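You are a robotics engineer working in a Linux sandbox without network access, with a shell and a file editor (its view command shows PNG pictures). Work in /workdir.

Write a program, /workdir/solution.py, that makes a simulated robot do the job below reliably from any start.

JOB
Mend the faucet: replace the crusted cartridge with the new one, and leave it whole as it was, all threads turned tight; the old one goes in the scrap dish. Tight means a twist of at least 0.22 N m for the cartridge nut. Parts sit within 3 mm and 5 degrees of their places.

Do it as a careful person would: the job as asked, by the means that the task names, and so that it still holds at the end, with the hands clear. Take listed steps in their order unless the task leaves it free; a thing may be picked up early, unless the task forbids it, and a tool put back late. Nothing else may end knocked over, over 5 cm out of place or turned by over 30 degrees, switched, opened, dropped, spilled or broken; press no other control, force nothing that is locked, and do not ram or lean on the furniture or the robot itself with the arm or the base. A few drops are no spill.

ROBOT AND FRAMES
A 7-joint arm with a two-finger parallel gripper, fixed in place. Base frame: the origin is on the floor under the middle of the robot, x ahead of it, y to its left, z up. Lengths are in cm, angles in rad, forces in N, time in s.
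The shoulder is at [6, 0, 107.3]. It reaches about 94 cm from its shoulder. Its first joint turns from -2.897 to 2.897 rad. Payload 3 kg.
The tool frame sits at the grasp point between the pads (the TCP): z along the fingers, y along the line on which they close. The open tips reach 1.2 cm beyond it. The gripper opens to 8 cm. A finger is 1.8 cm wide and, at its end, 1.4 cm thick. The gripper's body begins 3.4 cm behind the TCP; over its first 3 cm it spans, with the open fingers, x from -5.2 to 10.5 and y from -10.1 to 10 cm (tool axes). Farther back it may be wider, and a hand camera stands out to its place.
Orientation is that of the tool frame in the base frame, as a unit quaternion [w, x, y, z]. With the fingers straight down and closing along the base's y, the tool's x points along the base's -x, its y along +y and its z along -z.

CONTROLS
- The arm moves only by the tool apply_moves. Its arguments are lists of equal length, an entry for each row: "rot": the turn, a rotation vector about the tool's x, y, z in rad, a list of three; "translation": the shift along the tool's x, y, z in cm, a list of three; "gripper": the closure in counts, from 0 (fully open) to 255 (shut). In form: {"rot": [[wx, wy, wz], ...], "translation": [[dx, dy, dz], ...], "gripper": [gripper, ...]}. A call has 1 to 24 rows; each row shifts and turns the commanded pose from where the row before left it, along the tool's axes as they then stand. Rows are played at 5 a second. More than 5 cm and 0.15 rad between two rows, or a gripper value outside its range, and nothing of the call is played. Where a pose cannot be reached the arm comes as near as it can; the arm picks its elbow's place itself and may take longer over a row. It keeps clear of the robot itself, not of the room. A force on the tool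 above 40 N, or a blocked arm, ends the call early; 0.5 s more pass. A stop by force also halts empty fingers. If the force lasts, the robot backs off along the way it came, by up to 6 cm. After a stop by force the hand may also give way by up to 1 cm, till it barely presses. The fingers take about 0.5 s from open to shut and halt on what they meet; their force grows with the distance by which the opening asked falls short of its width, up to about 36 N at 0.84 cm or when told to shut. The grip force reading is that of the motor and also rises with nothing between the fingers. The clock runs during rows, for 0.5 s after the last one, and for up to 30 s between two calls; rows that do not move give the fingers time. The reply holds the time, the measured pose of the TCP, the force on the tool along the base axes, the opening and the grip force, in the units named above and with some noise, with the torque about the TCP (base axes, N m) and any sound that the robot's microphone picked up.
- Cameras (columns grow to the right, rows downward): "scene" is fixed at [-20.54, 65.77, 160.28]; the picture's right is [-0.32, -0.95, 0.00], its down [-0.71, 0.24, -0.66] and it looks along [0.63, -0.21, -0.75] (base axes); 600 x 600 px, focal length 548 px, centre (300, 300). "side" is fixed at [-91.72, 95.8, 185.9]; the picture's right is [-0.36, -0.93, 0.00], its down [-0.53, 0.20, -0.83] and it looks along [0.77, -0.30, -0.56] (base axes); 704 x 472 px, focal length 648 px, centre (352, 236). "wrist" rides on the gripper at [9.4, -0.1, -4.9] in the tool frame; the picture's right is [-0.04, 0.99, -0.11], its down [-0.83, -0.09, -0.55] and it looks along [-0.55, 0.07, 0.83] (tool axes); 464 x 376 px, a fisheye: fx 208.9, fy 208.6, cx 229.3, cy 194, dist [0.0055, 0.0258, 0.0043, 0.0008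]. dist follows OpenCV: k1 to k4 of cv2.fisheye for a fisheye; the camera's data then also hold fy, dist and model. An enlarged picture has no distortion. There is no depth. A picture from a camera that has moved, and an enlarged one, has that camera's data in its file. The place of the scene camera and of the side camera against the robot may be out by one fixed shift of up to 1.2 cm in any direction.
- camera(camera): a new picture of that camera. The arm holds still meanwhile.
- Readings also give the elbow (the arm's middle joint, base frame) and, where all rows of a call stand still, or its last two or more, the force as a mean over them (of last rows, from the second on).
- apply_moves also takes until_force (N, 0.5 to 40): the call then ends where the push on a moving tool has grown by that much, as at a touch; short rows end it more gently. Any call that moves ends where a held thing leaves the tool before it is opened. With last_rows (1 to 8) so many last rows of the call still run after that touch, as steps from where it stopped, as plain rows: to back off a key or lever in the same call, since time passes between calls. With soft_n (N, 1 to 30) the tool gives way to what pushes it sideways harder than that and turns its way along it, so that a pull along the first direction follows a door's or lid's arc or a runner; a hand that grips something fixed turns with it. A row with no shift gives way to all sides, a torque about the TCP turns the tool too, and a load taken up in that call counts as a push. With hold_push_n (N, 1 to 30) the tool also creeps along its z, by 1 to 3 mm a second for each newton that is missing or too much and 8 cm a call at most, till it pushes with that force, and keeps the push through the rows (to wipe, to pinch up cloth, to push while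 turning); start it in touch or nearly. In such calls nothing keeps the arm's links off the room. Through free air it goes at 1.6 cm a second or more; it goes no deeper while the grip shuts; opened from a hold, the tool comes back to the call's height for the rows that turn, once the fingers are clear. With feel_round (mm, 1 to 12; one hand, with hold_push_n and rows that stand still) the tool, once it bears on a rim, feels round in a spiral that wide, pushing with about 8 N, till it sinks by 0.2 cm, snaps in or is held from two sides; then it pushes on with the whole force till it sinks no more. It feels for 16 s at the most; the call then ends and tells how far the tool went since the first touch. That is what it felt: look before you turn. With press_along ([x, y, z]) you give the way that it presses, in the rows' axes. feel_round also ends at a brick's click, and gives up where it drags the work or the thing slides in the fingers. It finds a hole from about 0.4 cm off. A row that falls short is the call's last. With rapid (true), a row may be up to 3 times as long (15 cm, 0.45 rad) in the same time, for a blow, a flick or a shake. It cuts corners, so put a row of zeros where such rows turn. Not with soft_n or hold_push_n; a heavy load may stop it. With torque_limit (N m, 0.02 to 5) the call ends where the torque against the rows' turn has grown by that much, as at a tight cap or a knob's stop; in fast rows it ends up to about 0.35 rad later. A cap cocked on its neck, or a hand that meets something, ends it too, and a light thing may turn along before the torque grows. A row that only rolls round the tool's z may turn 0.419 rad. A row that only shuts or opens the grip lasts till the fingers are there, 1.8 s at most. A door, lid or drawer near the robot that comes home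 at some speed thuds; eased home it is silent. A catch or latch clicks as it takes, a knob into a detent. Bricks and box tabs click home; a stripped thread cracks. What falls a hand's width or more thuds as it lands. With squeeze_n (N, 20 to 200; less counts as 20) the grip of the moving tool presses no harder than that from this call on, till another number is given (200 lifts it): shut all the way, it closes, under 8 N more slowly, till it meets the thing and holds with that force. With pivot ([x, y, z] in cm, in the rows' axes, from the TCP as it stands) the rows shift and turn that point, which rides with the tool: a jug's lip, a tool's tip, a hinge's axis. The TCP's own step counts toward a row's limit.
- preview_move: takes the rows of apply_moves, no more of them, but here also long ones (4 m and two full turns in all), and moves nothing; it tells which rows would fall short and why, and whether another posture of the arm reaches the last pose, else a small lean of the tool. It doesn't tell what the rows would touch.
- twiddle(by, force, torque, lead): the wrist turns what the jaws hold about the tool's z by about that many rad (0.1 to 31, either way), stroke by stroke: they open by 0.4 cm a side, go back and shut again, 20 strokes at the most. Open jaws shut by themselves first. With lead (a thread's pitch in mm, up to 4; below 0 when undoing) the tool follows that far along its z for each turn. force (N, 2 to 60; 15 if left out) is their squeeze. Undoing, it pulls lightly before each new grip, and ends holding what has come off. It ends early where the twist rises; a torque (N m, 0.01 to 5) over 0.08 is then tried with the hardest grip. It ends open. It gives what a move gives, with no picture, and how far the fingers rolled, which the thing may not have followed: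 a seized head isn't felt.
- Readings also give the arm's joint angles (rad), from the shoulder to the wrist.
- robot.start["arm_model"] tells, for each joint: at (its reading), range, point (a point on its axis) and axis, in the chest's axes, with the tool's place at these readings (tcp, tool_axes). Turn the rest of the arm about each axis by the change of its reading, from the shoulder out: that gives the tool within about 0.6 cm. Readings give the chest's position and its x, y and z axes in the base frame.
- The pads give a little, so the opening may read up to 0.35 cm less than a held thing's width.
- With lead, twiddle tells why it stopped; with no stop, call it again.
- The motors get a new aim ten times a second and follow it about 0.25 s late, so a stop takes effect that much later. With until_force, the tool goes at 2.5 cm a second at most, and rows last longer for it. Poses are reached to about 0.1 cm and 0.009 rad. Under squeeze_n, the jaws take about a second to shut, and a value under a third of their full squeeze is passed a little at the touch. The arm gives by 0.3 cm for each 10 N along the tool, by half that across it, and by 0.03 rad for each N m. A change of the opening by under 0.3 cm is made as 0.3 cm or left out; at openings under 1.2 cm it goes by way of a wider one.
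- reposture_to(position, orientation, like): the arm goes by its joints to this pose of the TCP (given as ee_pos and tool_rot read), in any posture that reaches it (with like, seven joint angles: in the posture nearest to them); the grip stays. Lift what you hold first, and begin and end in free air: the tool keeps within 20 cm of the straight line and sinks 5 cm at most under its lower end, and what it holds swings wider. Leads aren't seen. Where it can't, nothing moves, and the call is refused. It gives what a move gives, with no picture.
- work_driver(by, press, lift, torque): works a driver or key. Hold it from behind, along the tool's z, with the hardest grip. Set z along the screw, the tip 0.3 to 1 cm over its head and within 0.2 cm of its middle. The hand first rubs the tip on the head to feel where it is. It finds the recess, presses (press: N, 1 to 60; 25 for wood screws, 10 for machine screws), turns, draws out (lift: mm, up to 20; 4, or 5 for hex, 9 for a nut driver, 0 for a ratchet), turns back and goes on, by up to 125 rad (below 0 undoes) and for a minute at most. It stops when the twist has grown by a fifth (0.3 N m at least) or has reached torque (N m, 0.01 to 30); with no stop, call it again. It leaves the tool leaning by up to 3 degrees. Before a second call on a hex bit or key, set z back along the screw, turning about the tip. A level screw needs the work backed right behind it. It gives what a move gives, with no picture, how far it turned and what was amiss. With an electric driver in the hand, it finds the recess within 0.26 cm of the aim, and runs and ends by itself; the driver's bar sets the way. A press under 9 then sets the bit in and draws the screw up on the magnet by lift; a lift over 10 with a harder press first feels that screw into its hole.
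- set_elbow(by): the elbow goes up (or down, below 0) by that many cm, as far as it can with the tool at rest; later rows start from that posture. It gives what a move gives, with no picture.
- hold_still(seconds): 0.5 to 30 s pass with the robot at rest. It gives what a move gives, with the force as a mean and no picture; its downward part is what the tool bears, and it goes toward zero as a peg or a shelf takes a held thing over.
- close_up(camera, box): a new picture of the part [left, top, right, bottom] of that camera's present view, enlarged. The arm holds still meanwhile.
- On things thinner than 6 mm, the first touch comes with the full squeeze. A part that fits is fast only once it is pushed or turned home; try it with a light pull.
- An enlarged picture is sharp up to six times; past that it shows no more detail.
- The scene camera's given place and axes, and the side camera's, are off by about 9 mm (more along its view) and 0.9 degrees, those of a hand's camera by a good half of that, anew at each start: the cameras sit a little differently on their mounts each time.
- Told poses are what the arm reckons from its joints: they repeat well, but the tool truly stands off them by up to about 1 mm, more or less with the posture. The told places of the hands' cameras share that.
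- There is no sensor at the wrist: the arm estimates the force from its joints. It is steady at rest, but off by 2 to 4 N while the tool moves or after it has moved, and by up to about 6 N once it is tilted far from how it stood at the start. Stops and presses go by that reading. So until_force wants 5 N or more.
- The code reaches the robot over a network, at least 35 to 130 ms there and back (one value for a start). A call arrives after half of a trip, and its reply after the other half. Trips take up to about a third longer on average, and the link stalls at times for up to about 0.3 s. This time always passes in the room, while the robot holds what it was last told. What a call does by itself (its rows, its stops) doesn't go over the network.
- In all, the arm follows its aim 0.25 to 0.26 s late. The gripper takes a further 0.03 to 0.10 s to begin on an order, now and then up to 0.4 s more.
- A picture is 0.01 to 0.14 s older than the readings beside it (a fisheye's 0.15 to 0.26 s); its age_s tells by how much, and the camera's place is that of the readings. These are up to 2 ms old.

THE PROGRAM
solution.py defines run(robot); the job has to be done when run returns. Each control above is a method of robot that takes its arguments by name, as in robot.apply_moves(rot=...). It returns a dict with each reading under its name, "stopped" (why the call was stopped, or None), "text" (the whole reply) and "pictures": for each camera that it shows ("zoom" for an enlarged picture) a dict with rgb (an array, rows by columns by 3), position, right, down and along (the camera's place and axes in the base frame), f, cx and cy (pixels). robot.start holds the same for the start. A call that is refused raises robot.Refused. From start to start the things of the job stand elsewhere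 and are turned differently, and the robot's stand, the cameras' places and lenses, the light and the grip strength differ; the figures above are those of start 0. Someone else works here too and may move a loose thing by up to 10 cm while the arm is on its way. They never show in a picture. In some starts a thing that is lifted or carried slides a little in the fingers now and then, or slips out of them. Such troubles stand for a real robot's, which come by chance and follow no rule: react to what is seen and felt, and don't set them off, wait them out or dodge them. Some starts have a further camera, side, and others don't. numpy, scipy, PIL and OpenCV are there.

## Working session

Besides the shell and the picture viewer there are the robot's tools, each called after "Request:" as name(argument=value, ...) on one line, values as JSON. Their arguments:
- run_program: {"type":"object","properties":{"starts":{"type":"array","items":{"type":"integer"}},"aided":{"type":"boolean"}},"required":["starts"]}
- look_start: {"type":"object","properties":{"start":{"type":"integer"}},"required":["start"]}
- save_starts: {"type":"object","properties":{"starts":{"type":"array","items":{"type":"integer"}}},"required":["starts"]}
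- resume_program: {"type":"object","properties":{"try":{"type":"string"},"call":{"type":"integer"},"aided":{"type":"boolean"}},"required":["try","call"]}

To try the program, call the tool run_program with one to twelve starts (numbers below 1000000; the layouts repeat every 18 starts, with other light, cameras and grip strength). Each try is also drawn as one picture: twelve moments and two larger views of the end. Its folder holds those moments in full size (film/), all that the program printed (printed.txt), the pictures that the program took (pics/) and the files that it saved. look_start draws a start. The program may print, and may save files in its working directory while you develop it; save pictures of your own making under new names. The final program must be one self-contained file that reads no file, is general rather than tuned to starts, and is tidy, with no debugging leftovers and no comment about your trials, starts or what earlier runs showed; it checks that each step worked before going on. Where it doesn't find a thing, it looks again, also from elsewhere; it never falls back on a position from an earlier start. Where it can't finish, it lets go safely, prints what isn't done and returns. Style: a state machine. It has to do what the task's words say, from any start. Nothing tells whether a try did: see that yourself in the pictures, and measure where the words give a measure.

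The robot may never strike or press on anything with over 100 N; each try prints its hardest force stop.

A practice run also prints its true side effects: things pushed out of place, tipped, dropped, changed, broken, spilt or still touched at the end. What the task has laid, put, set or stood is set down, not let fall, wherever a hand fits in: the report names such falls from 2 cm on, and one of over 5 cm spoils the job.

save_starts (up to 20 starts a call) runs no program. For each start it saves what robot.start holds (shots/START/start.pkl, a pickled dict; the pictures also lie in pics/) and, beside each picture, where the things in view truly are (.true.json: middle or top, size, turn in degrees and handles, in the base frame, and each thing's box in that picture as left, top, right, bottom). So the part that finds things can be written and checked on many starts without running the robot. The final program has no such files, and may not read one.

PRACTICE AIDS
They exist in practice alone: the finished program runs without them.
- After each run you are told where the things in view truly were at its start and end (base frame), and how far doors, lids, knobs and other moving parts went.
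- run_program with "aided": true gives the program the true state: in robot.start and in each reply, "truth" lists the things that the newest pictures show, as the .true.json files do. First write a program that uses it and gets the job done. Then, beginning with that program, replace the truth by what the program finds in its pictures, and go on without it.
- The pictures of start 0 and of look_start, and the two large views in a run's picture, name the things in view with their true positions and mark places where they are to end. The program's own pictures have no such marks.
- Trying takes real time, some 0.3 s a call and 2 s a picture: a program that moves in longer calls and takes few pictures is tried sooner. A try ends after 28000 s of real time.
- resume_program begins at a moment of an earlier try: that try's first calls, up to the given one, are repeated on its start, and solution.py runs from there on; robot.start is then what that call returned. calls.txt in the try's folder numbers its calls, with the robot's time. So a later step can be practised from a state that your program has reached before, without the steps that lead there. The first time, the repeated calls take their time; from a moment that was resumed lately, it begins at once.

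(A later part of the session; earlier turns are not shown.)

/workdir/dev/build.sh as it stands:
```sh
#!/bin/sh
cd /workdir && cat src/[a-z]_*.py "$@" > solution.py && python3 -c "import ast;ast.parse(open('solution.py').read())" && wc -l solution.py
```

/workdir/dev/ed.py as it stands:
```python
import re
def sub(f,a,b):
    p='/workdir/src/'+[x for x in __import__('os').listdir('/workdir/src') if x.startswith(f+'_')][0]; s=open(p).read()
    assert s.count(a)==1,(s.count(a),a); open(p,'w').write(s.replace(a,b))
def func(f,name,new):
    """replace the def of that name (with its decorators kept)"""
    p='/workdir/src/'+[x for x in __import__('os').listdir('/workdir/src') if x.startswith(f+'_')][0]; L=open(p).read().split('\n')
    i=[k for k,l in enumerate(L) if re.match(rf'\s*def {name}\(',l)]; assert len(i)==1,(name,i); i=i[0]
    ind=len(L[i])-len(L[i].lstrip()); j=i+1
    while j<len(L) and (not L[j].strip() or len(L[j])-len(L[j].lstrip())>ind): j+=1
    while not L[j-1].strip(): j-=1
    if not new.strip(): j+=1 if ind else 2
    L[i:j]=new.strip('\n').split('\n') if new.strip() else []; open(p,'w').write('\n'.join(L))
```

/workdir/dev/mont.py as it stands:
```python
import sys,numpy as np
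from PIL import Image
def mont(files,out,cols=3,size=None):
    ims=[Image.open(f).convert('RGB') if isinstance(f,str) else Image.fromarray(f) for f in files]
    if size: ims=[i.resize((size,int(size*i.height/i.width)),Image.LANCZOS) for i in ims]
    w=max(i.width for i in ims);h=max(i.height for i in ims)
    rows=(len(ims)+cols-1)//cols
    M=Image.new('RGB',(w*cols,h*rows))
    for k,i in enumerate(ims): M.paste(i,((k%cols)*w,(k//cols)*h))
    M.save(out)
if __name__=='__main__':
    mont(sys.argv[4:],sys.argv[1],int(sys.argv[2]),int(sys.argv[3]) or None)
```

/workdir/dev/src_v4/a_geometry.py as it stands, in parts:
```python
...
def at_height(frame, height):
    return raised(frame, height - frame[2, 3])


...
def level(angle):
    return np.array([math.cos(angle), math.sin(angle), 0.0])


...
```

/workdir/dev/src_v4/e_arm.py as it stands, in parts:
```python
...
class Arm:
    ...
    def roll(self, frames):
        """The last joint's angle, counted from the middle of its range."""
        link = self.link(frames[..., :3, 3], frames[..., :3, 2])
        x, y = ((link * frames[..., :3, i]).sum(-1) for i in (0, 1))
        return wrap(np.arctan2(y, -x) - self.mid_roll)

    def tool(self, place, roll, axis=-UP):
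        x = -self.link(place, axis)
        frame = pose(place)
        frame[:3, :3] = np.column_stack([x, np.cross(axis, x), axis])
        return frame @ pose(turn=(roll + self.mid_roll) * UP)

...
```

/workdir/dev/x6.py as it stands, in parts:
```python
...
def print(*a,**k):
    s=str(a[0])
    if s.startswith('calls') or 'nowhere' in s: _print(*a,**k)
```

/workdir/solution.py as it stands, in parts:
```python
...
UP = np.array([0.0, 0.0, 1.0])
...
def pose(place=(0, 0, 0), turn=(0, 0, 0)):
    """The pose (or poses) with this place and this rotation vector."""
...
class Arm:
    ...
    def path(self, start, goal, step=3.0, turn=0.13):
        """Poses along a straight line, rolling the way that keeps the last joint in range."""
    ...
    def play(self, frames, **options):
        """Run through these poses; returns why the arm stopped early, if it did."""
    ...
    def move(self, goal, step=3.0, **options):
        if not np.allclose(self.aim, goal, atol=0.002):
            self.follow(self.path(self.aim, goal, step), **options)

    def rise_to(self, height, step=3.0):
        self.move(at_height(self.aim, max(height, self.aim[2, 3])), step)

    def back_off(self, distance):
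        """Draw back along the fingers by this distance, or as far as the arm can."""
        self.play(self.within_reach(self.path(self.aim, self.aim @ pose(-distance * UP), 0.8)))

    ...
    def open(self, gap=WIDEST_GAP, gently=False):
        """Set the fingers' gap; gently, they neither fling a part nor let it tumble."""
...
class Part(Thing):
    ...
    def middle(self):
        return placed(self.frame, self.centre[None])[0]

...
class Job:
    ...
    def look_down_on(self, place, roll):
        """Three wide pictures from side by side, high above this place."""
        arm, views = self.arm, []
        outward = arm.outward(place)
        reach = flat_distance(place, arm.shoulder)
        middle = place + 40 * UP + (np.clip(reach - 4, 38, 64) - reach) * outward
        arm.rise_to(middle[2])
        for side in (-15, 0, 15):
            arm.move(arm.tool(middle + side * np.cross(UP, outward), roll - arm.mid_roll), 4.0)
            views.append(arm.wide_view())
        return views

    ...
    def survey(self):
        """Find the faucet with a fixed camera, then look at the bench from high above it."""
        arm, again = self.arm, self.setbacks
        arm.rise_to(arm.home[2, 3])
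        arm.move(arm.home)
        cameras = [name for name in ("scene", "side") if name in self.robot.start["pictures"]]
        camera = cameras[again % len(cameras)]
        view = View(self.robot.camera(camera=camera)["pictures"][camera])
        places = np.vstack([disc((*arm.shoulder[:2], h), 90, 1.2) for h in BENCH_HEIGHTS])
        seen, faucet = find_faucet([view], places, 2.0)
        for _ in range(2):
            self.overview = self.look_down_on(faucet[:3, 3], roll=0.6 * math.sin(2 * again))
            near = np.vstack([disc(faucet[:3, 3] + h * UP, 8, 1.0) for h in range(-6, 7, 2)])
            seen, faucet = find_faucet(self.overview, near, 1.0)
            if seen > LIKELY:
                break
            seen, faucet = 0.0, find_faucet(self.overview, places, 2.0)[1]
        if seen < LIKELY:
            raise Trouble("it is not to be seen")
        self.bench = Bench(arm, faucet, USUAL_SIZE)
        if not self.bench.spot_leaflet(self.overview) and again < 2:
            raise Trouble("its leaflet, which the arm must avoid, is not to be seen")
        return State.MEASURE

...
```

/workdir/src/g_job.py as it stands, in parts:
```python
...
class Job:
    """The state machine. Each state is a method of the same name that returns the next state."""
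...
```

View /tmp/m247.png

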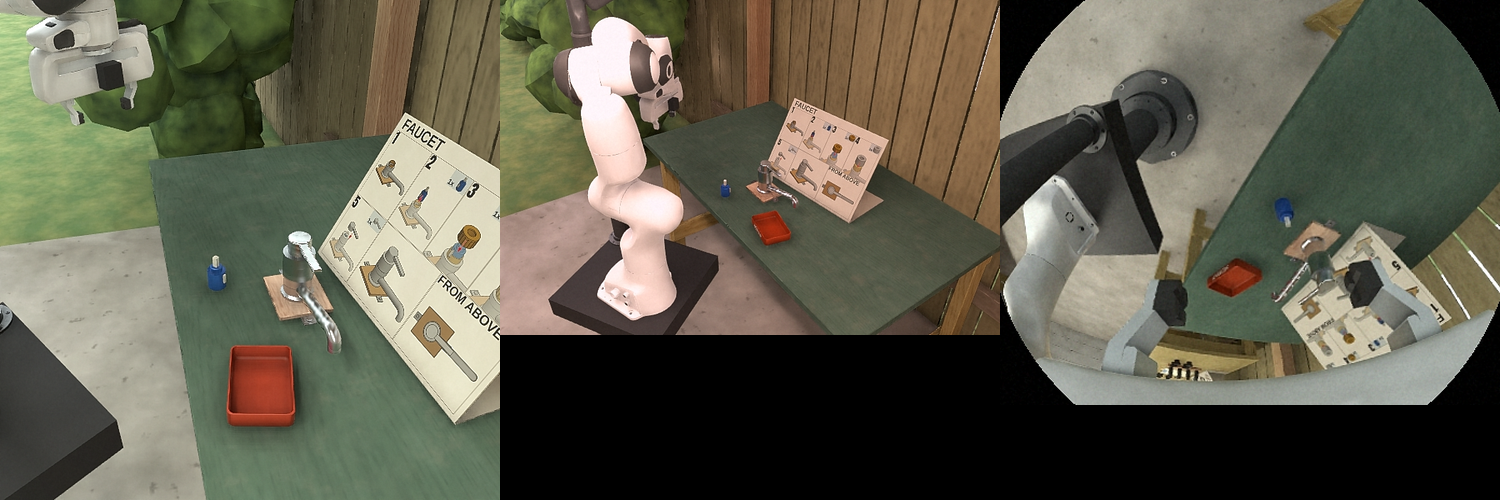

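```bash
cd /workdir && python3 - <<'E'
exec(open('/workdir/dev/ed.py').read())
import glob
print(glob.glob('/workdir/src/*'))
sub('e','''    def back_off(self, distance):''','''    def come_forward(self):
        """Swing the hand out from behind the shoulder, where the robot's body is in its way."""
        x, y = (self.aim[:3, 3] - self.shoulder)[:2]
        if x < 0:
            swing = math.copysign(math.pi / 2, y) - math.atan2(y, x)
            self.move(pose(self.shoulder, swing * UP) @ pose(-self.shoulder) @ self.aim)

    def back_off(self, distance):''')
sub('g','''        arm.rise_to(middle[2])
        for side in''','''        arm.come_forward()
        arm.rise_to(middle[2])
        for side in''')
sub('g','''        arm.rise_to(arm.home[2, 3])
        arm.move(arm.home)
''','''        if again:
            arm.rise_to(arm.home[2, 3] - 0.5)
            arm.play(arm.path(arm.aim, arm.home), until_force=10)
''')
E
dev/build.sh; diff solution.py dev/clean_v5.py
```

```text
['/workdir/src/g_job.py', '/workdir/src/b_shapes.py', '/workdir/src/d_finding.py', '/workdir/src/a_geometry.py', '/workdir/src/c_vision.py', '/workdir/src/f_bench.py', '/workdir/src/e_arm.py']
2054 solution.py
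970,976d969
<     def come_forward(self):
<         """Swing the hand out from behind the shoulder, where the robot's body is in its way."""
<         x, y = (self.aim[:3, 3] - self.shoulder)[:2]
<         if x < 0:
<             swing = math.copysign(math.pi / 2, y) - math.atan2(y, x)
<             self.move(pose(self.shoulder, swing * UP) @ pose(-self.shoulder) @ self.aim)
< 
1610d1602
<         arm.come_forward()
1707,1709c1699,1700
<         if again:
<             arm.rise_to(arm.home[2, 3] - 0.5)
<             arm.play(arm.path(arm.aim, arm.home), until_force=10)
---
>         arm.rise_to(arm.home[2, 3])
>         arm.move(arm.home)
```

Request:
save_starts(starts=[1003,1021,1039,1057,1075,1093,1111,1129,1147,1165,1183,1201,1219,1237,1255,1273,1291,1309,1327,1345])

```text
shots/1003: start.pkl, pics/000_scene.true.json, pics/000_wrist.true.json, pics/000_side.true.json
shots/1021: start.pkl, pics/000_scene.true.json, pics/000_wrist.true.json, pics/000_side.true.json
shots/1039: start.pkl, pics/000_scene.true.json, pics/000_wrist.true.json, pics/000_side.true.json
shots/1057: start.pkl, pics/000_scene.true.json, pics/000_wrist.true.json, pics/000_side.true.json
shots/1075: start.pkl, pics/000_scene.true.json, pics/000_wrist.true.json, pics/000_side.true.json
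shots/1093: start.pkl, pics/000_scene.true.json, pics/000_wrist.true.json, pics/000_side.true.json
shots/1111: start.pkl, pics/000_scene.true.json, pics/000_wrist.true.json, pics/000_side.true.json
shots/1129: start.pkl, pics/000_scene.true.json, pics/000_wrist.true.json, pics/000_side.true.json
shots/1147: start.pkl, pics/000_scene.true.json, pics/000_wrist.true.json, pics/000_side.true.json
shots/1165: start.pkl, pics/000_scene.true.json, pics/000_wrist.true.json, pics/000_side.true.json
shots/1183: start.pkl, pics/000_scene.true.json, pics/000_wrist.true.json, pics/000_side.true.json
shots/1201: start.pkl, pics/000_scene.true.json, pics/000_wrist.true.json, pics/000_side.true.json
shots/1219: start.pkl, pics/000_scene.true.json, pics/000_wrist.true.json, pics/000_side.true.json
shots/1237: start.pkl, pics/000_scene.true.json, pics/000_wrist.true.json, pics/000_side.true.json
shots/1255: start.pkl, pics/000_scene.true.json, pics/000_wrist.true.json, pics/000_side.true.json
shots/1273: start.pkl, pics/000_scene.true.json, pics/000_wrist.true.json, pics/000_side.true.json
shots/1291: start.pkl, pics/000_scene.true.json, pics/000_wrist.true.json, pics/000_side.true.json
shots/1309: start.pkl, pics/000_scene.true.json, pics/000_wrist.true.json, pics/000_side.true.json
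shots/1327: start.pkl, pics/000_scene.true.json, pics/000_wrist.true.json, pics/000_side.true.json
shots/1345: start.pkl, pics/000_scene.true.json, pics/000_wrist.true.json, pics/000_side.true.json
```

Request:
save_starts(starts=[1012,1030,1048,1066,1084,1011,1029,1047,1065,1083,1005,1023,1041,1059,1077,1009,1027,1045,1063,1081])

```text
shots/1012: start.pkl, pics/000_scene.true.json, pics/000_wrist.true.json, pics/000_side.true.json
shots/1030: start.pkl, pics/000_scene.true.json, pics/000_wrist.true.json, pics/000_side.true.json
shots/1048: start.pkl, pics/000_scene.true.json, pics/000_wrist.true.json, pics/000_side.true.json
shots/1066: start.pkl, pics/000_scene.true.json, pics/000_wrist.true.json, pics/000_side.true.json
shots/1084: start.pkl, pics/000_scene.true.json, pics/000_wrist.true.json, pics/000_side.true.json
shots/1011: start.pkl, pics/000_scene.true.json, pics/000_wrist.true.json, pics/000_side.true.json
shots/1029: start.pkl, pics/000_scene.true.json, pics/000_wrist.true.json, pics/000_side.true.json
shots/1047: start.pkl, pics/000_scene.true.json, pics/000_wrist.true.json, pics/000_side.true.json
shots/1065: start.pkl, pics/000_scene.true.json, pics/000_wrist.true.json, pics/000_side.true.json
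shots/1083: start.pkl, pics/000_scene.true.json, pics/000_wrist.true.json, pics/000_side.true.json
shots/1005: start.pkl, pics/000_scene.true.json, pics/000_wrist.true.json, pics/000_side.true.json
shots/1023: start.pkl, pics/000_scene.true.json, pics/000_wrist.true.json, pics/000_side.true.json
shots/1041: start.pkl, pics/000_scene.true.json, pics/000_wrist.true.json, pics/000_side.true.json
shots/1059: start.pkl, pics/000_scene.true.json, pics/000_wrist.true.json, pics/000_side.true.json
shots/1077: start.pkl, pics/000_scene.true.json, pics/000_wrist.true.json, pics/000_side.true.json
shots/1009: start.pkl, pics/000_scene.true.json, pics/000_wrist.true.json, pics/000_side.true.json
shots/1027: start.pkl, pics/000_scene.true.json, pics/000_wrist.true.json, pics/000_side.true.json
shots/1045: start.pkl, pics/000_scene.true.json, pics/000_wrist.true.json, pics/000_side.true.json
shots/1063: start.pkl, pics/000_scene.true.json, pics/000_wrist.true.json, pics/000_side.true.json
shots/1081: start.pkl, pics/000_scene.true.json, pics/000_wrist.true.json, pics/000_side.true.json
```

```bash
cd /workdir && python3 - <<'E'
import pickle,glob,numpy as np
rows=[]
for f in glob.glob('shots/*/start.pkl'):
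    s=pickle.load(open(f,'rb')); n=int(f.split('/')[1]); p=s['ee_pos']
    rows.append((n,n%18,p,round(np.degrees(np.arctan2(p[1],p[0]-6))),round(np.hypot(p[1],p[0]-6)),s['joint angles'],'side' in s['pictures']))
rows.sort(key=lambda r:-r[3])
print(len(rows))
for r in rows[:12]+rows[-4:]: print(r)
print(min(r[2][2] for r in rows),max(r[4] for r in rows),min(r[4] for r in rows))
E
```

```text
67
(1057, 13, [-19.01, 36.36, 109.24], 125, 44, [0.923, -0.771, 1.047, 2.328, 0.67, 1.33, 1.628], True)
(1201, 13, [-16.4, 37.59, 107.5], 121, 44, [0.941, -0.689, 1.021, 2.377, 0.611, 1.239, 1.614], True)
(1012, 4, [-13.34, 36.61, 108.82], 118, 41, [0.941, -0.775, 0.946, 2.419, 0.628, 1.302, 1.531], True)
(1048, 4, [-15.24, 46.07, 105.37], 115, 51, [1.442, -0.119, 0.548, 2.232, 0.073, 1.011, 1.95], True)
(247, 13, [-14.41, 44.88, 104.7], 114, 49, [1.503, -0.152, 0.482, 2.288, 0.084, 0.99, 1.936], True)
(1011, 3, [-13.95, 46.49, 111.07], 113, 51, [1.403, -0.18, 0.543, 2.142, 0.101, 1.157, 1.897], True)
(1327, 13, [-6.98, 41.03, 103.26], 108, 43, [1.328, -0.354, 0.532, 2.501, 0.216, 0.962, 1.705], True)
(1083, 3, [-8.74, 44.71, 104.65], 108, 47, [1.281, -0.243, 0.588, 2.361, 0.161, 0.988, 1.768], True)
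(1005, 15, [-6.17, 37.68, 102.73], 108, 40, [1.637, -0.422, 0.243, 2.615, 0.122, 0.941, 1.785], True)
(1273, 13, [-7.41, 46.37, 114.18], 106, 48, [1.112, -0.311, 0.667, 2.147, 0.201, 1.25, 1.691], True)
(1309, 13, [-5.24, 43.7, 110.06], 104, 45, [1.084, -0.405, 0.67, 2.321, 0.271, 1.161, 1.604], True)
(1237, 13, [-3.82, 40.93, 103.72], 103, 42, [1.114, -0.436, 0.668, 2.519, 0.316, 0.995, 1.559], True)
(0, 0, [37.87, 6.25, 113.41], 11, 32, [0.23, -0.752, -0.03, 2.583, -0.021, 1.311, 0.215], True)
(1, 1, [47.92, 7.74, 106.89], 10, 43, [0.171, -0.363, 0.012, 2.463, 0.003, 1.042, 0.18], True)
(68, 14, [52.4, 7.64, 108.07], 9, 47, [0.155, -0.237, 0.007, 2.309, 0.002, 1.07, 0.162], True)
(29, 11, [51.01, -5.91, 113.07], -7, 45, [-0.103, -0.325, -0.024, 2.262, -0.009, 1.203, -0.124], True)
102.66 54 32
```

Request:
run_program(starts=[1057,1201,1012,1048,247,1011,1327,1083,1005,1273,1309,1237])

```text
start 1057: the program ran to its end; ended at 104 s after 38 calls; force stops 0; side effects: none; picture: runs/083_start1057/film.png
truly, at the start (base frame, cm): new cartridge middle [4.2, 51.7, 77.0], turned 100.0 degrees; faucet shroud middle [16.5, 59.7, 81.9], turned -32.0 degrees; faucet lever middle [19.5, 57.8, 85.2], turned -32.0 degrees; faucet scrap top [26.9, 39.5, 74.2], turned -46.0 degrees
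truly, at the end (base frame, cm): new cartridge middle [4.2, 51.7, 77.0], turned 100.0 degrees; faucet shroud middle [16.5, 59.7, 81.9], turned -32.0 degrees; faucet lever middle [19.5, 57.8, 85.2], turned -32.0 degrees; faucet scrap top [26.9, 39.5, 74.2], turned -46.0 degrees
survey (faucet): the arm fell short
survey (faucet): the arm fell short
survey (faucet): the arm fell short
survey (faucet): the arm fell short
survey (faucet): the arm fell short
survey (faucet): the arm fell short
survey (faucet): the arm fell short
survey (faucet): the arm fell short
survey (faucet): the arm fell short
survey (faucet): the arm fell short
survey (faucet): the arm fell short
survey (faucet): the arm fell short
survey (faucet): the arm fell short
Not done: the faucet was not found, and nothing has been touched.

start 1201: the program ran to its end; ended at 88 s after 38 calls; force stops 0; side effects: none; picture: runs/083_start1201/film.png
truly, at the start (base frame, cm): new cartridge middle [4.2, 51.7, 77.0], turned 100.0 degrees; faucet shroud middle [16.5, 59.7, 81.9], turned -32.0 degrees; faucet lever middle [19.5, 57.8, 85.2], turned -32.0 degrees; faucet scrap top [26.9, 39.5, 74.2], turned -46.0 degrees
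truly, at the end (base frame, cm): new cartridge middle [4.2, 51.7, 77.0], turned 100.0 degrees; faucet shroud middle [16.5, 59.7, 81.9], turned -32.0 degrees; faucet lever middle [19.5, 57.8, 85.2], turned -32.0 degrees; faucet scrap top [26.9, 39.5, 74.2], turned -46.0 degrees
survey (faucet): the arm fell short
survey (faucet): the arm fell short
survey (faucet): the arm fell short
survey (faucet): the arm fell short
survey (faucet): the arm fell short
survey (faucet): the arm fell short
survey (faucet): the arm fell short
survey (faucet): the arm fell short
survey (faucet): the arm fell short
survey (faucet): the arm fell short
survey (faucet): the arm fell short
survey (faucet): the arm fell short
survey (faucet): the arm fell short
Not done: the faucet was not found, and nothing has been touched.

start 1012: the program ran to its end; ended at 74 s after 38 calls; force stops 0; side effects: none; picture: runs/083_start1012/film.png
truly, at the start (base frame, cm): new cartridge middle [9.5, 64.8, 76.5], turned 90.0 degrees; faucet shroud middle [20.8, 52.5, 81.3], turned -36.0 degrees; faucet lever middle [23.6, 50.5, 84.5], turned -36.0 degrees; faucet scrap top [33.2, 29.5, 73.7], turned -47.0 degrees
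truly, at the end (base frame, cm): new cartridge middle [9.5, 64.8, 76.5], turned 90.0 degrees; faucet shroud middle [20.8, 52.5, 81.3], turned -36.0 degrees; faucet lever middle [23.6, 50.5, 84.5], turned -36.0 degrees; faucet scrap top [33.2, 29.5, 73.7], turned -47.0 degrees
survey (faucet): the arm fell short
survey (faucet): the arm fell short
survey (faucet): the arm fell short
survey (faucet): the arm fell short
survey (faucet): the arm fell short
survey (faucet): the arm fell short
survey (faucet): the arm fell short
survey (faucet): the arm fell short
survey (faucet): the arm fell short
survey (faucet): the arm fell short
survey (faucet): the arm fell short
survey (faucet): the arm fell short
survey (faucet): the arm fell short
Not done: the faucet was not found, and nothing has been touched.

start 1048: the program ran to its end; ended at 646 s after 334 calls; force stops 0; side effects: none; picture: runs/083_start1048/film.png
truly, at the start (base frame, cm): new cartridge middle [9.5, 64.8, 76.5], turned 90.0 degrees; faucet shroud middle [20.8, 52.5, 81.3], turned -36.0 degrees; faucet lever middle [23.6, 50.5, 84.5], turned -36.0 degrees; faucet scrap top [33.2, 29.5, 73.7], turned -47.0 degrees
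truly, at the end (base frame, cm): new cartridge middle [20.7, 52.5, 81.8], turned -35.0 degrees; faucet shroud middle [20.8, 52.5, 81.3], turned -36.0 degrees; faucet lever middle [23.6, 50.5, 84.5], turned -36.0 degrees; crusted cartridge middle [33.2, 29.6, 76.9], turned 10.0 degrees; faucet scrap top [33.2, 29.5, 73.7], turned -47.0 degrees; leaflet middle [41.5, 63.3, 86.6], turned -19.0 degrees; scrap dish middle [33.2, 29.5, 74.7], turned -47.0 degrees
The lever is set aside.
The shroud is set aside.
The cartridge nut is set aside.
The crusted cartridge is put in the scrap dish.
The new cartridge is fitted.
The cartridge nut is fitted.
The shroud is fitted.
The lever is fitted.
The faucet is mended.

start 247: the program ran to its end; ended at 670 s after 330 calls; force stops 0; side effects: none; picture: runs/083_start247/film.png
truly, at the start (base frame, cm): new cartridge middle [4.2, 51.7, 77.0], turned 100.0 degrees; faucet shroud middle [16.6, 59.7, 81.9], turned -32.0 degrees; faucet lever middle [19.6, 57.8, 85.2], turned -32.0 degrees; faucet scrap top [26.9, 39.5, 74.2], turned -46.0 degrees
truly, at the end (base frame, cm): new cartridge middle [16.5, 59.6, 82.4], turned -32.0 degrees; faucet shroud middle [16.6, 59.7, 81.9], turned -36.0 degrees; faucet lever middle [19.6, 57.8, 85.2], turned -32.0 degrees; crusted cartridge middle [27.0, 39.5, 77.4], turned 10.0 degrees; faucet scrap top [26.9, 39.5, 74.2], turned -46.0 degrees; leaflet middle [34.8, 71.9, 87.4], turned -26.0 degrees; scrap dish middle [26.9, 39.5, 75.2], turned -46.0 degrees
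The lever is set aside.
The shroud is set aside.
The cartridge nut is set aside.
The crusted cartridge is put in the scrap dish.
The new cartridge is fitted.
The cartridge nut is fitted.
The shroud is fitted.
The lever is fitted.
The faucet is mended.

start 1011: the program ran to its end; ended at 791 s after 418 calls; force stops 0; side effects: none; picture: runs/083_start1011/film.png
truly, at the start (base frame, cm): new cartridge middle [18.2, 78.4, 77.6], turned -160.0 degrees; faucet shroud middle [30.4, 71.5, 82.4], turned -41.0 degrees; faucet lever middle [33.0, 69.2, 85.6], turned -41.0 degrees; faucet scrap top [46.6, 47.6, 74.8], turned -25.0 degrees
truly, at the end (base frame, cm): new cartridge middle [30.3, 71.5, 82.9], turned -41.0 degrees; faucet shroud middle [30.4, 71.5, 82.4], turned 117.0 degrees; faucet lever middle [33.0, 69.2, 85.6], turned -42.0 degrees; crusted cartridge middle [46.8, 47.7, 78.0], turned 10.0 degrees; faucet scrap top [46.6, 47.6, 74.8], turned -25.0 degrees; leaflet middle [60.5, 86.7, 88.2], turned -56.0 degrees; scrap dish middle [46.6, 47.6, 75.8], turned -25.0 degrees
The lever is set aside.
The shroud is set aside.
The cartridge nut is set aside.
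The crusted cartridge is put in the scrap dish.
lift (new cartridge): it slipped out of the fingers
The new cartridge is fitted.
The cartridge nut is fitted.
approach (shroud): it is not where it was
The shroud is fitted.
The lever is fitted.
The faucet is mended.

start 1327: the program ran to its end; ended at 670 s after 336 calls; force stops 0; side effects: none; picture: runs/083_start1327/film.png
truly, at the start (base frame, cm): new cartridge middle [4.2, 51.7, 77.0], turned 100.0 degrees; faucet shroud middle [16.5, 59.7, 81.9], turned -32.0 degrees; faucet lever middle [19.5, 57.8, 85.2], turned -32.0 degrees; faucet scrap top [26.9, 39.5, 74.2], turned -46.0 degrees; scrap dish middle [26.9, 39.5, 75.2], turned -46.0 degrees
truly, at the end (base frame, cm): new cartridge middle [16.5, 59.5, 82.4], turned -31.0 degrees; faucet shroud middle [16.5, 59.7, 81.9], turned -37.0 degrees; faucet lever middle [19.5, 57.8, 85.2], turned -32.0 degrees; crusted cartridge middle [26.9, 39.5, 77.4], turned 10.0 degrees; faucet scrap top [26.9, 39.5, 74.2], turned -46.0 degrees; leaflet middle [34.8, 71.9, 87.4], turned -25.0 degrees; scrap dish middle [26.9, 39.5, 75.2], turned -46.0 degrees
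The lever is set aside.
The shroud is set aside.
The cartridge nut is set aside.
The crusted cartridge is put in the scrap dish.
The new cartridge is fitted.
The cartridge nut is fitted.
The shroud is fitted.
The lever is fitted.
The faucet is mended.

start 1083: the program ran to its end; ended at 856 s after 438 calls; force stops 0; side effects: none; picture: runs/083_start1083/film.png
truly, at the start (base frame, cm): new cartridge middle [18.2, 78.4, 77.6], turned -160.0 degrees; faucet shroud middle [30.4, 71.5, 82.4], turned -41.0 degrees; faucet lever middle [33.0, 69.2, 85.6], turned -41.0 degrees; faucet scrap top [46.6, 47.6, 74.8], turned -25.0 degrees
truly, at the end (base frame, cm): new cartridge middle [30.3, 71.4, 82.9], turned -41.0 degrees; faucet shroud middle [30.4, 71.5, 82.4], turned -42.0 degrees; faucet lever middle [33.0, 69.2, 85.6], turned -41.0 degrees; crusted cartridge middle [46.5, 47.9, 78.0], turned -79.0 degrees; faucet scrap top [46.6, 47.6, 74.8], turned -25.0 degrees; leaflet middle [60.5, 86.7, 88.2], turned -56.0 degrees; scrap dish middle [46.6, 47.6, 75.8], turned -25.0 degrees
park (lever): it slipped out of the fingers
The lever is set aside.
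The shroud is set aside.
The cartridge nut is set aside.
lift (crusted cartridge): it slipped out of the fingers
The crusted cartridge is put in the scrap dish.
The new cartridge is fitted.
approach (cartridge nut): it is not where it was
The cartridge nut is fitted.
The shroud is fitted.
The lever is fitted.
The faucet is mended.

start 1005: the program ran to its end; ended at 992 s after 535 calls; force stops 0; side effects: none; picture: runs/083_start1005/film.png
truly, at the start (base frame, cm): new cartridge middle [13.6, 77.6, 76.4], turned -156.0 degrees; faucet shroud middle [26.0, 63.5, 81.1], turned -30.0 degrees; faucet lever middle [29.0, 61.8, 84.3], turned -30.0 degrees; faucet scrap top [56.7, 38.5, 73.6], turned -66.0 degrees
truly, at the end (base frame, cm): new cartridge middle [26.0, 63.4, 81.6], turned -30.0 degrees; faucet shroud middle [26.0, 63.5, 81.1], turned -146.0 degrees; faucet lever middle [29.0, 61.8, 84.3], turned -31.0 degrees; crusted cartridge middle [56.7, 38.7, 76.8], turned -10.0 degrees; faucet scrap top [56.7, 38.5, 73.6], turned -66.0 degrees; leaflet middle [44.2, 86.5, 86.8], turned -12.0 degrees
The lever is set aside.
park (shroud): it slipped out of the fingers
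The shroud is set aside.
The cartridge nut is set aside.
The crusted cartridge is put in the scrap dish.
insert (new cartridge): it slipped out of the fingers
The new cartridge is fitted.
approach (cartridge nut): it is not where it was
insert (cartridge nut): it slipped out of the fingers
insert (cartridge nut): it slipped out of the fingers
The cartridge nut is fitted.
The shroud is fitted.
The lever is fitted.
The faucet is mended.

start 1273: the program ran to its end; ended at 687 s after 329 calls; force stops 0; side effects: none; picture: runs/083_start1273/film.png
truly, at the start (base frame, cm): new cartridge middle [4.2, 51.7, 77.0], turned 100.0 degrees; faucet shroud middle [16.6, 59.7, 81.9], turned -32.0 degrees; faucet lever middle [19.6, 57.8, 85.2], turned -32.0 degrees; faucet scrap top [26.9, 39.5, 74.2], turned -46.0 degrees
truly, at the end (base frame, cm): new cartridge middle [16.5, 59.6, 82.4], turned -32.0 degrees; faucet shroud middle [16.6, 59.7, 81.9], turned -34.0 degrees; faucet lever middle [19.6, 57.8, 85.2], turned -32.0 degrees; crusted cartridge middle [26.7, 39.7, 77.4], turned 10.0 degrees; faucet scrap top [26.9, 39.5, 74.2], turned -46.0 degrees; leaflet middle [34.8, 71.9, 87.4], turned -26.0 degrees; scrap dish middle [26.9, 39.5, 75.2], turned -46.0 degrees
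The lever is set aside.
The shroud is set aside.
The cartridge nut is set aside.
The crusted cartridge is put in the scrap dish.
The new cartridge is fitted.
The cartridge nut is fitted.
The shroud is fitted.
The lever is fitted.
The faucet is mended.

start 1309: the program ran to its end; ended at 662 s after 327 calls; force stops 0; side effects: none; picture: runs/083_start1309/film.png
truly, at the start (base frame, cm): new cartridge middle [4.2, 51.7, 77.0], turned 100.0 degrees; faucet shroud middle [16.6, 59.7, 81.9], turned -32.0 degrees; faucet lever middle [19.6, 57.8, 85.2], turned -32.0 degrees; faucet scrap top [26.9, 39.5, 74.2], turned -46.0 degrees
truly, at the end (base frame, cm): new cartridge middle [16.5, 59.6, 82.4], turned -32.0 degrees; faucet shroud middle [16.6, 59.7, 81.9], turned -34.0 degrees; faucet lever middle [19.6, 57.8, 85.2], turned -32.0 degrees; crusted cartridge middle [26.6, 39.8, 77.4], turned 10.0 degrees; faucet scrap top [26.9, 39.5, 74.2], turned -46.0 degrees; leaflet middle [34.8, 71.9, 87.4], turned -26.0 degrees; scrap dish middle [26.9, 39.5, 75.2], turned -46.0 degrees
The lever is set aside.
The shroud is set aside.
The cartridge nut is set aside.
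The crusted cartridge is put in the scrap dish.
The new cartridge is fitted.
The cartridge nut is fitted.
The shroud is fitted.
The lever is fitted.
The faucet is mended.

start 1237: the program ran to its end; ended at 802 s after 415 calls; force stops 0; side effects: none; picture: runs/083_start1237/film.png
truly, at the start (base frame, cm): new cartridge middle [4.2, 51.7, 77.0], turned 100.0 degrees; faucet shroud middle [16.6, 59.7, 81.9], turned -32.0 degrees; faucet lever middle [19.6, 57.8, 85.2], turned -32.0 degrees; faucet scrap top [26.9, 39.5, 74.2], turned -46.0 degrees; scrap dish middle [26.9, 39.5, 75.2], turned -46.0 degrees
truly, at the end (base frame, cm): new cartridge middle [16.5, 59.6, 82.4], turned -32.0 degrees; faucet shroud middle [16.6, 59.7, 81.9], turned -34.0 degrees; faucet lever middle [19.6, 57.8, 85.2], turned -32.0 degrees; crusted cartridge middle [26.6, 39.8, 77.4], turned 11.0 degrees; faucet scrap top [26.9, 39.5, 74.2], turned -46.0 degrees; leaflet middle [34.8, 71.9, 87.4], turned -26.0 degrees; scrap dish middle [26.9, 39.5, 75.2], turned -46.0 degrees
The lever is set aside.
The shroud is set aside.
The cartridge nut is set aside.
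The crusted cartridge is put in the scrap dish.
The new cartridge is fitted.
insert (cartridge nut): it slipped out of the fingers
The cartridge nut is fitted.
The shroud is fitted.
approach (lever): it is not where it was
The lever is fitted.
The faucet is mended.
```

```bash
cd /workdir && cat > dev/x1.py <<'E'


def run(robot):
    j = Job(robot); arm = j.arm
    old = arm.call
    def call(control, **k):
        s = old(control, **k); r = arm.reading
        print(control, len(k.get("rot", [])), r["ee_pos"], r["tool_rot"], r["joint angles"], r["elbow"], s, [l for l in r["text"].splitlines() if "short" in l or "reach" in l])
        return s
    arm.call = call
    for f in (arm.come_forward, arm.raise_elbow, arm.come_forward, arm.raise_elbow, lambda: arm.rise_to(115)):
        try: f()
        except Exception as e: print("!!", e)
E
dev/build.sh dev/x1.py
```

```text
2067 solution.py
```

Request:
run_program(starts=[1057,1201,1012], aided=true)

```text
start 1057: the program ran to its end; ended at 7 s after 5 calls; force stops 0; side effects: none; picture: runs/084_start1057/film.png
truly, at the start (base frame, cm): new cartridge middle [4.2, 51.7, 77.0], turned 100.0 degrees; faucet shroud middle [16.5, 59.7, 81.9], turned -32.0 degrees; faucet lever middle [19.5, 57.8, 85.2], turned -32.0 degrees; faucet scrap top [26.9, 39.5, 74.2], turned -46.0 degrees
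truly, at the end (base frame, cm): new cartridge middle [4.2, 51.7, 77.0], turned 100.0 degrees; faucet shroud middle [16.5, 59.7, 81.9], turned -32.0 degrees; faucet lever middle [19.5, 57.8, 85.2], turned -32.0 degrees; faucet scrap top [26.9, 39.5, 74.2], turned -46.0 degrees
apply_moves 9 [-6.93, 40.13, 109.23] [0.0, 0.145, 0.989, 0.003] [0.206, -1.536, 1.018, 2.311, 1.152, 1.939, 1.237] [-26.21, 0.48, 112.7]  ["out of reach, approached as far as the arm can: row 5 (row 5: the arm would meet the robot's body; short by 1.9 cm and 0.052 rad)"]
!! the arm fell short
set_elbow 0 [-6.95, 40.12, 109.22] [0.0, 0.144, 0.99, 0.003] [0.206, -1.536, 1.018, 2.311, 1.152, 1.939, 1.236] [-26.21, 0.4, 112.69]  ['out of reach, approached as far as the arm can: row 1']
apply_moves 5 [-5.29, 40.32, 109.23] [0.003, 0.162, 0.987, -0.001] [0.04, -1.723, 0.948, 2.297, 1.243, 2.129, 1.164] [-26.19, 5.4, 107.29]  ["out of reach, approached as far as the arm can: row 1 (row 1: the arm would meet the robot's body; short by 0.9 cm and 0.017 rad)"]
!! the arm fell short
set_elbow 0 [-5.28, 40.31, 109.23] [0.003, 0.162, 0.987, -0.001] [0.04, -1.723, 0.948, 2.297, 1.243, 2.129, 1.164] [-26.19, 5.4, 107.29]  ['out of reach, approached as far as the arm can: row 1']
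apply_moves 2 [-5.12, 40.33, 114.98] [0.003, 0.163, 0.987, 0.001] [-0.044, -1.648, 0.841, 2.176, 1.164, 2.199, 1.143] [-25.61, 7.5, 110.3]  []

start 1201: the program ran to its end; ended at 7 s after 5 calls; force stops 0; side effects: none; picture: runs/084_start1201/film.png
truly, at the start (base frame, cm): new cartridge middle [4.2, 51.7, 77.0], turned 100.0 degrees; faucet shroud middle [16.5, 59.7, 81.9], turned -32.0 degrees; faucet lever middle [19.5, 57.8, 85.2], turned -32.0 degrees; faucet scrap top [26.9, 39.5, 74.2], turned -46.0 degrees
truly, at the end (base frame, cm): new cartridge middle [4.2, 51.7, 77.0], turned 100.0 degrees; faucet shroud middle [16.5, 59.7, 81.9], turned -32.0 degrees; faucet lever middle [19.5, 57.8, 85.2], turned -32.0 degrees; faucet scrap top [26.9, 39.5, 74.2], turned -46.0 degrees
apply_moves 8 [-7.03, 40.14, 107.56] [0.0, 0.109, 0.994, 0.0] [0.265, -1.473, 1.068, 2.342, 1.138, 1.85, 1.196] [-25.89, -1.1, 114.32]  ["out of reach, approached as far as the arm can: row 4 (row 4: the arm would meet the robot's body; short by 1.9 cm and 0.052 rad)"]
!! the arm fell short
set_elbow 0 [-7.05, 40.14, 107.56] [0.0, 0.109, 0.994, 0.0] [0.265, -1.473, 1.068, 2.342, 1.136, 1.85, 1.196] [-25.88, -1.21, 114.3]  ['out of reach, approached as far as the arm can: row 1']
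apply_moves 5 [-7.05, 40.14, 107.56] [0.0, 0.109, 0.994, 0.0] [0.265, -1.473, 1.068, 2.342, 1.136, 1.85, 1.196] [-25.88, -1.21, 114.3]  ["out of reach, approached as far as the arm can: row 1 (row 1: the arm would meet the robot's body; short by 2.6 cm and 0.07 rad)"]
!! the arm fell short
set_elbow 0 [-7.05, 40.14, 107.56] [0.0, 0.109, 0.994, 0.0] [0.265, -1.473, 1.068, 2.342, 1.136, 1.85, 1.196] [-25.88, -1.21, 114.3]  ['out of reach, approached as far as the arm can: row 1']
apply_moves 3 [-7.03, 40.1, 115.01] [0.0, 0.109, 0.994, 0.001] [0.093, -1.532, 0.895, 2.182, 1.108, 2.082, 1.134] [-25.79, 3.47, 113.68]  []

start 1012: the program ran to its end; ended at 6 s after 5 calls; force stops 0; side effects: none; picture: runs/084_start1012/film.png
truly, at the start (base frame, cm): new cartridge middle [9.5, 64.8, 76.5], turned 90.0 degrees; faucet shroud middle [20.8, 52.5, 81.3], turned -36.0 degrees; faucet lever middle [23.6, 50.5, 84.5], turned -36.0 degrees; faucet scrap top [33.2, 29.5, 73.7], turned -47.0 degrees
truly, at the end (base frame, cm): new cartridge middle [9.5, 64.8, 76.5], turned 90.0 degrees; faucet shroud middle [20.8, 52.5, 81.3], turned -36.0 degrees; faucet lever middle [23.6, 50.5, 84.5], turned -36.0 degrees; faucet scrap top [33.2, 29.5, 73.7], turned -47.0 degrees
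apply_moves 7 [-5.97, 38.43, 108.85] [-0.002, 0.093, 0.996, -0.001] [0.229, -1.559, 1.0, 2.365, 1.136, 1.953, 1.101] [-26.33, -0.39, 112.11]  ["out of reach, approached as far as the arm can: row 3 (row 3: the arm would meet the robot's body; short by 0.9 cm and 0.017 rad)"]
!! the arm fell short
set_elbow 0 [-5.97, 38.43, 108.85] [-0.001, 0.092, 0.996, -0.001] [0.229, -1.559, 1.002, 2.365, 1.134, 1.951, 1.101] [-26.33, -0.39, 112.11]  ['out of reach, approached as far as the arm can: row 1']
apply_moves 5 [-5.98, 38.43, 108.85] [-0.001, 0.092, 0.996, -0.001] [0.229, -1.559, 1.002, 2.365, 1.134, 1.951, 1.101] [-26.33, -0.39, 112.11]  ["out of reach, approached as far as the arm can: row 1 (row 1: the arm would meet the robot's body; short by 2.4 cm and 0.052 rad)"]
!! the arm fell short
set_elbow 0 [-5.97, 38.43, 108.85] [-0.001, 0.092, 0.996, -0.001] [0.229, -1.559, 1.002, 2.365, 1.134, 1.951, 1.101] [-26.33, -0.39, 112.11]  ['out of reach, approached as far as the arm can: row 1']
apply_moves 3 [-5.97, 38.43, 108.85] [-0.001, 0.092, 0.996, -0.001] [0.229, -1.559, 1.002, 2.365, 1.134, 1.951, 1.101] [-26.33, -0.39, 112.11]  ["out of reach, approached as far as the arm can: row 1 (row 1: the arm would meet the robot's body; short by 2.1 cm and 0.0 rad)"]
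!! the arm fell short
```

```bash
cd /workdir && ls runs/084_start1057/film | tail -3; python3 dev/mont.py /tmp/m.png 3 520 shots/{1057,1201,1012}/pics/000_side.png shots/{1057,1201,1012}/pics/000_wrist.png; python3 - <<'E'
import pickle
for n in (1057,1201,1012,247,1048,1011,8,1309):
    s=pickle.load(open(f'/workdir/shots/{n}/start.pkl','rb')); print(n,s['elbow'],s['ee_pos'],s['pictures']['scene']['position'],s['pictures']['side']['position'])
E
```

```text
09_7s.png
10_7s.png
11_7s.png
1057 [-11.19, -10.89, 132.8] [-19.01, 36.36, 109.24] [ 42.65   5.63 155.09] [ 70.79 -32.5  213.22]
1201 [-9.6, -9.4, 134.39] [-16.4, 37.59, 107.5] [ 44.32 -12.77 135.79] [ 70.99 -63.68 184.54]
1012 [-10.41, -11.19, 133.2] [-13.34, 36.61, 108.82] [ 60.22 -21.38 180.27] [ 10.15  91.59 153.7 ]
247 [2.4, 2.7, 139.6] [-14.41, 44.88, 104.7] [ 62.31   1.81 136.08] [ 68.64 -70.84 176.49]
1048 [2.18, 3.82, 139.51] [-15.24, 46.07, 105.37] [ 75.66 -30.8  218.23] [ 55.8   -5.69 145.97]
1011 [2.01, 2.01, 139.71] [-13.95, 46.49, 111.07] [-41.25  83.04 144.72] [ 31.58 -15.59 144.72]
8 [-1.79, -0.2, 139.02] [0.77, 44.86, 103.46] [123.65  16.26 166.66] [171.13 -76.12 192.62]
1309 [-1.6, -3.28, 138.9] [-5.24, 43.7, 110.06] [ 54.77 -36.48 160.78] [-45.05  40.81 139.78]
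```

View /tmp/m.png

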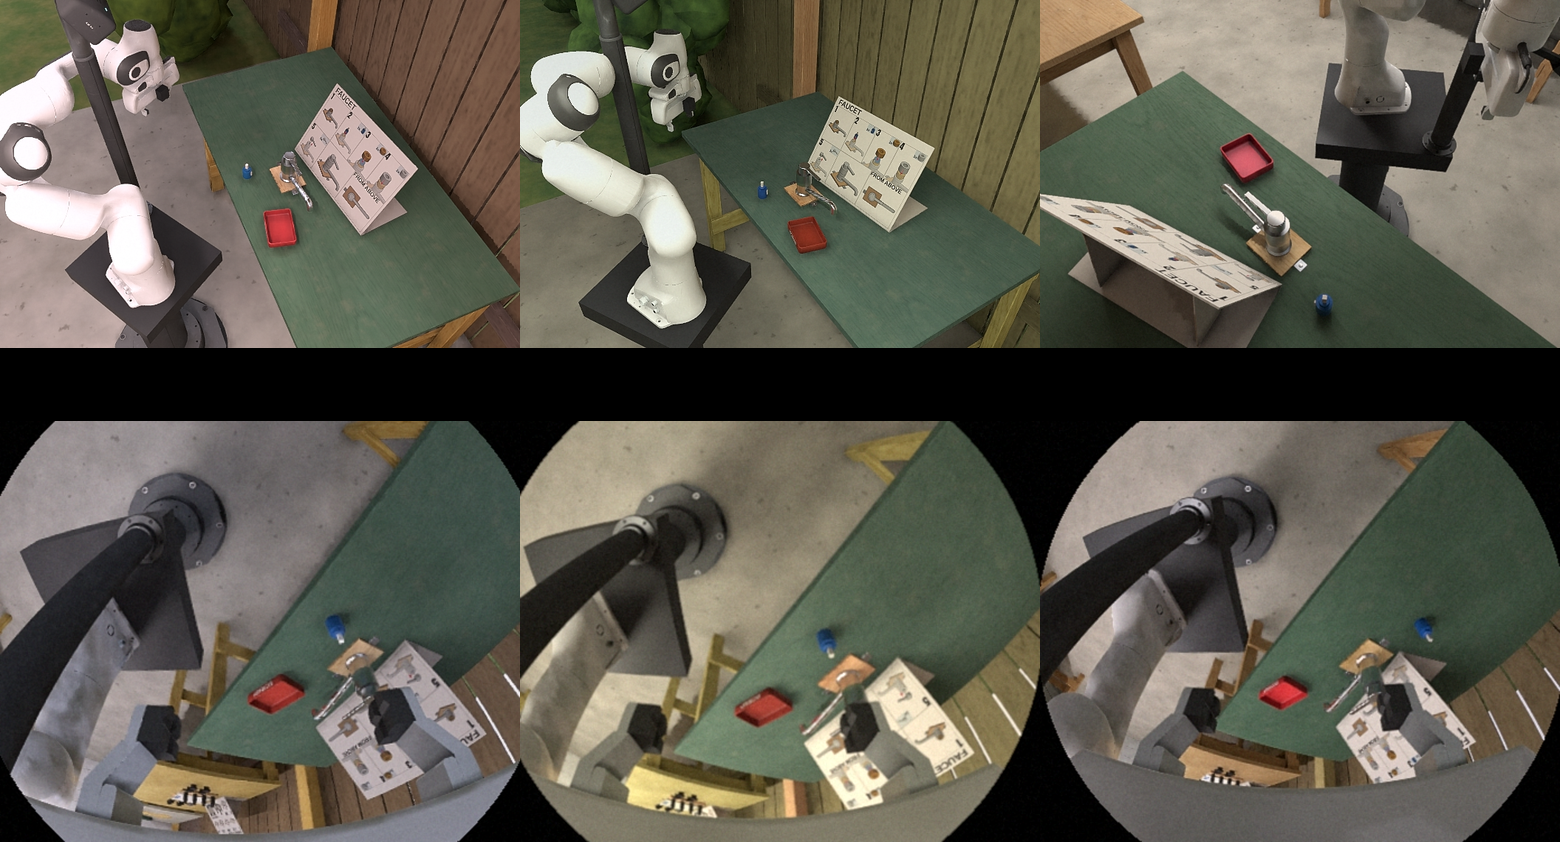

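```bash
cd /workdir && python3 - <<'E'
import pickle,numpy as np
def ray(n,u,v):
    p=pickle.load(open(f'/workdir/shots/{n}/start.pkl','rb'))['pictures']['side']
    d=np.array(p['along'])+np.array(p['right'])*(u-p['cx'])/p['f']+np.array(p['down'])*(v-p['cy'])/p['f']
    return np.array(p['position']),d
k=704/520
o,d=ray(1012,397*k,146*k); print(o+d*(74-o[2])/d[2])
o,d=ray(1057,85*k,45*k)
for z in (130,140,150,160): print(o+d*(z-o[2])/d[2])
s=pickle.load(open('/workdir/shots/1057/start.pkl','rb')); print(s['arm_model'])
E
cat > dev/x1.py <<'E'


def run(robot):
    j = Job(robot); arm = j.arm
    import time
    def show(tag):
        r = arm.reading
        print(tag, r["time_s"], r["ee_pos"], r["tool_rot"], r["joint angles"], r["elbow"], r["stopped"])
    for bearing, radius, height in ((1.2, 50, 115), (0.6, 40, 115), (0, 40, 115), (-0.6, 40, 120), (0, 40, 135), (-1.0, 35, 140)):
        goal = at_height(arm.tool(arm.shoulder + radius * level(bearing), 0.0), height)
        usual = [bearing, -0.4, 0, 2.3, 0, 1.2, float(arm.mid_roll)]
        t = time.time()
        try:
            arm.call("reposture_to", position=goal[:3, 3].tolist(), like=usual,
                  orientation=np.roll(Rotation.from_matrix(goal[:3, :3]).as_quat(), 1).tolist())
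            show(f"ok {bearing} {radius} {height}")
            break
        except robot.Refused as e:
            print("refused", bearing, radius, height, e, round(time.time() - t, 1))
E
dev/build.sh dev/x1.py
```

```text
[-16.35000024  16.26385466  74.        ]
[-32.97795908  26.83571259 130.        ]
[-20.50884599  19.7057303  140.        ]
[ -8.03973291  12.57574801 150.        ]
[  4.42938017   5.44576573 160.        ]
{'at': [0.92241, -0.77231, 1.04667, 2.32809, 0.67021, 1.32977, 1.62804], 'range': [[-2.86234, 2.86234], [-1.72788, 1.72788], [-2.86234, 2.86234], [0.10472, 3.03687], [-2.86234, 2.86234], [-0.57596, 3.12414], [-3.64774, 2.07694]], 'point': [[6.0, 0.0, 0.0], [6.0, 0.0, 0.0], [-7.31, -17.57, 22.64], [-11.22, -10.9, 25.52], [-18.54, 27.58, 22.64], [-18.54, 27.58, 22.64], [-19.02, 36.37, 11.94]], 'axis': [[0.0, 0.0, 1.0], [-0.7971, 0.6039, 0.0], [-0.4213, -0.5561, 0.7164], [-0.7734, -0.1922, -0.6041], [-0.0548, 0.9696, -0.2383], [-0.9984, -0.0566, -0.001], [0.001, 0.0005, -1.0]], 'slides': [False, False, False, False, False, False, False], 'tcp': [-19.01, 36.37, 1.94], 'tool_axes': [[-1.0, 0.0006, -0.001], [0.0006, 1.0, 0.0005], [0.001, 0.0005, -1.0]]}
2073 solution.py
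```

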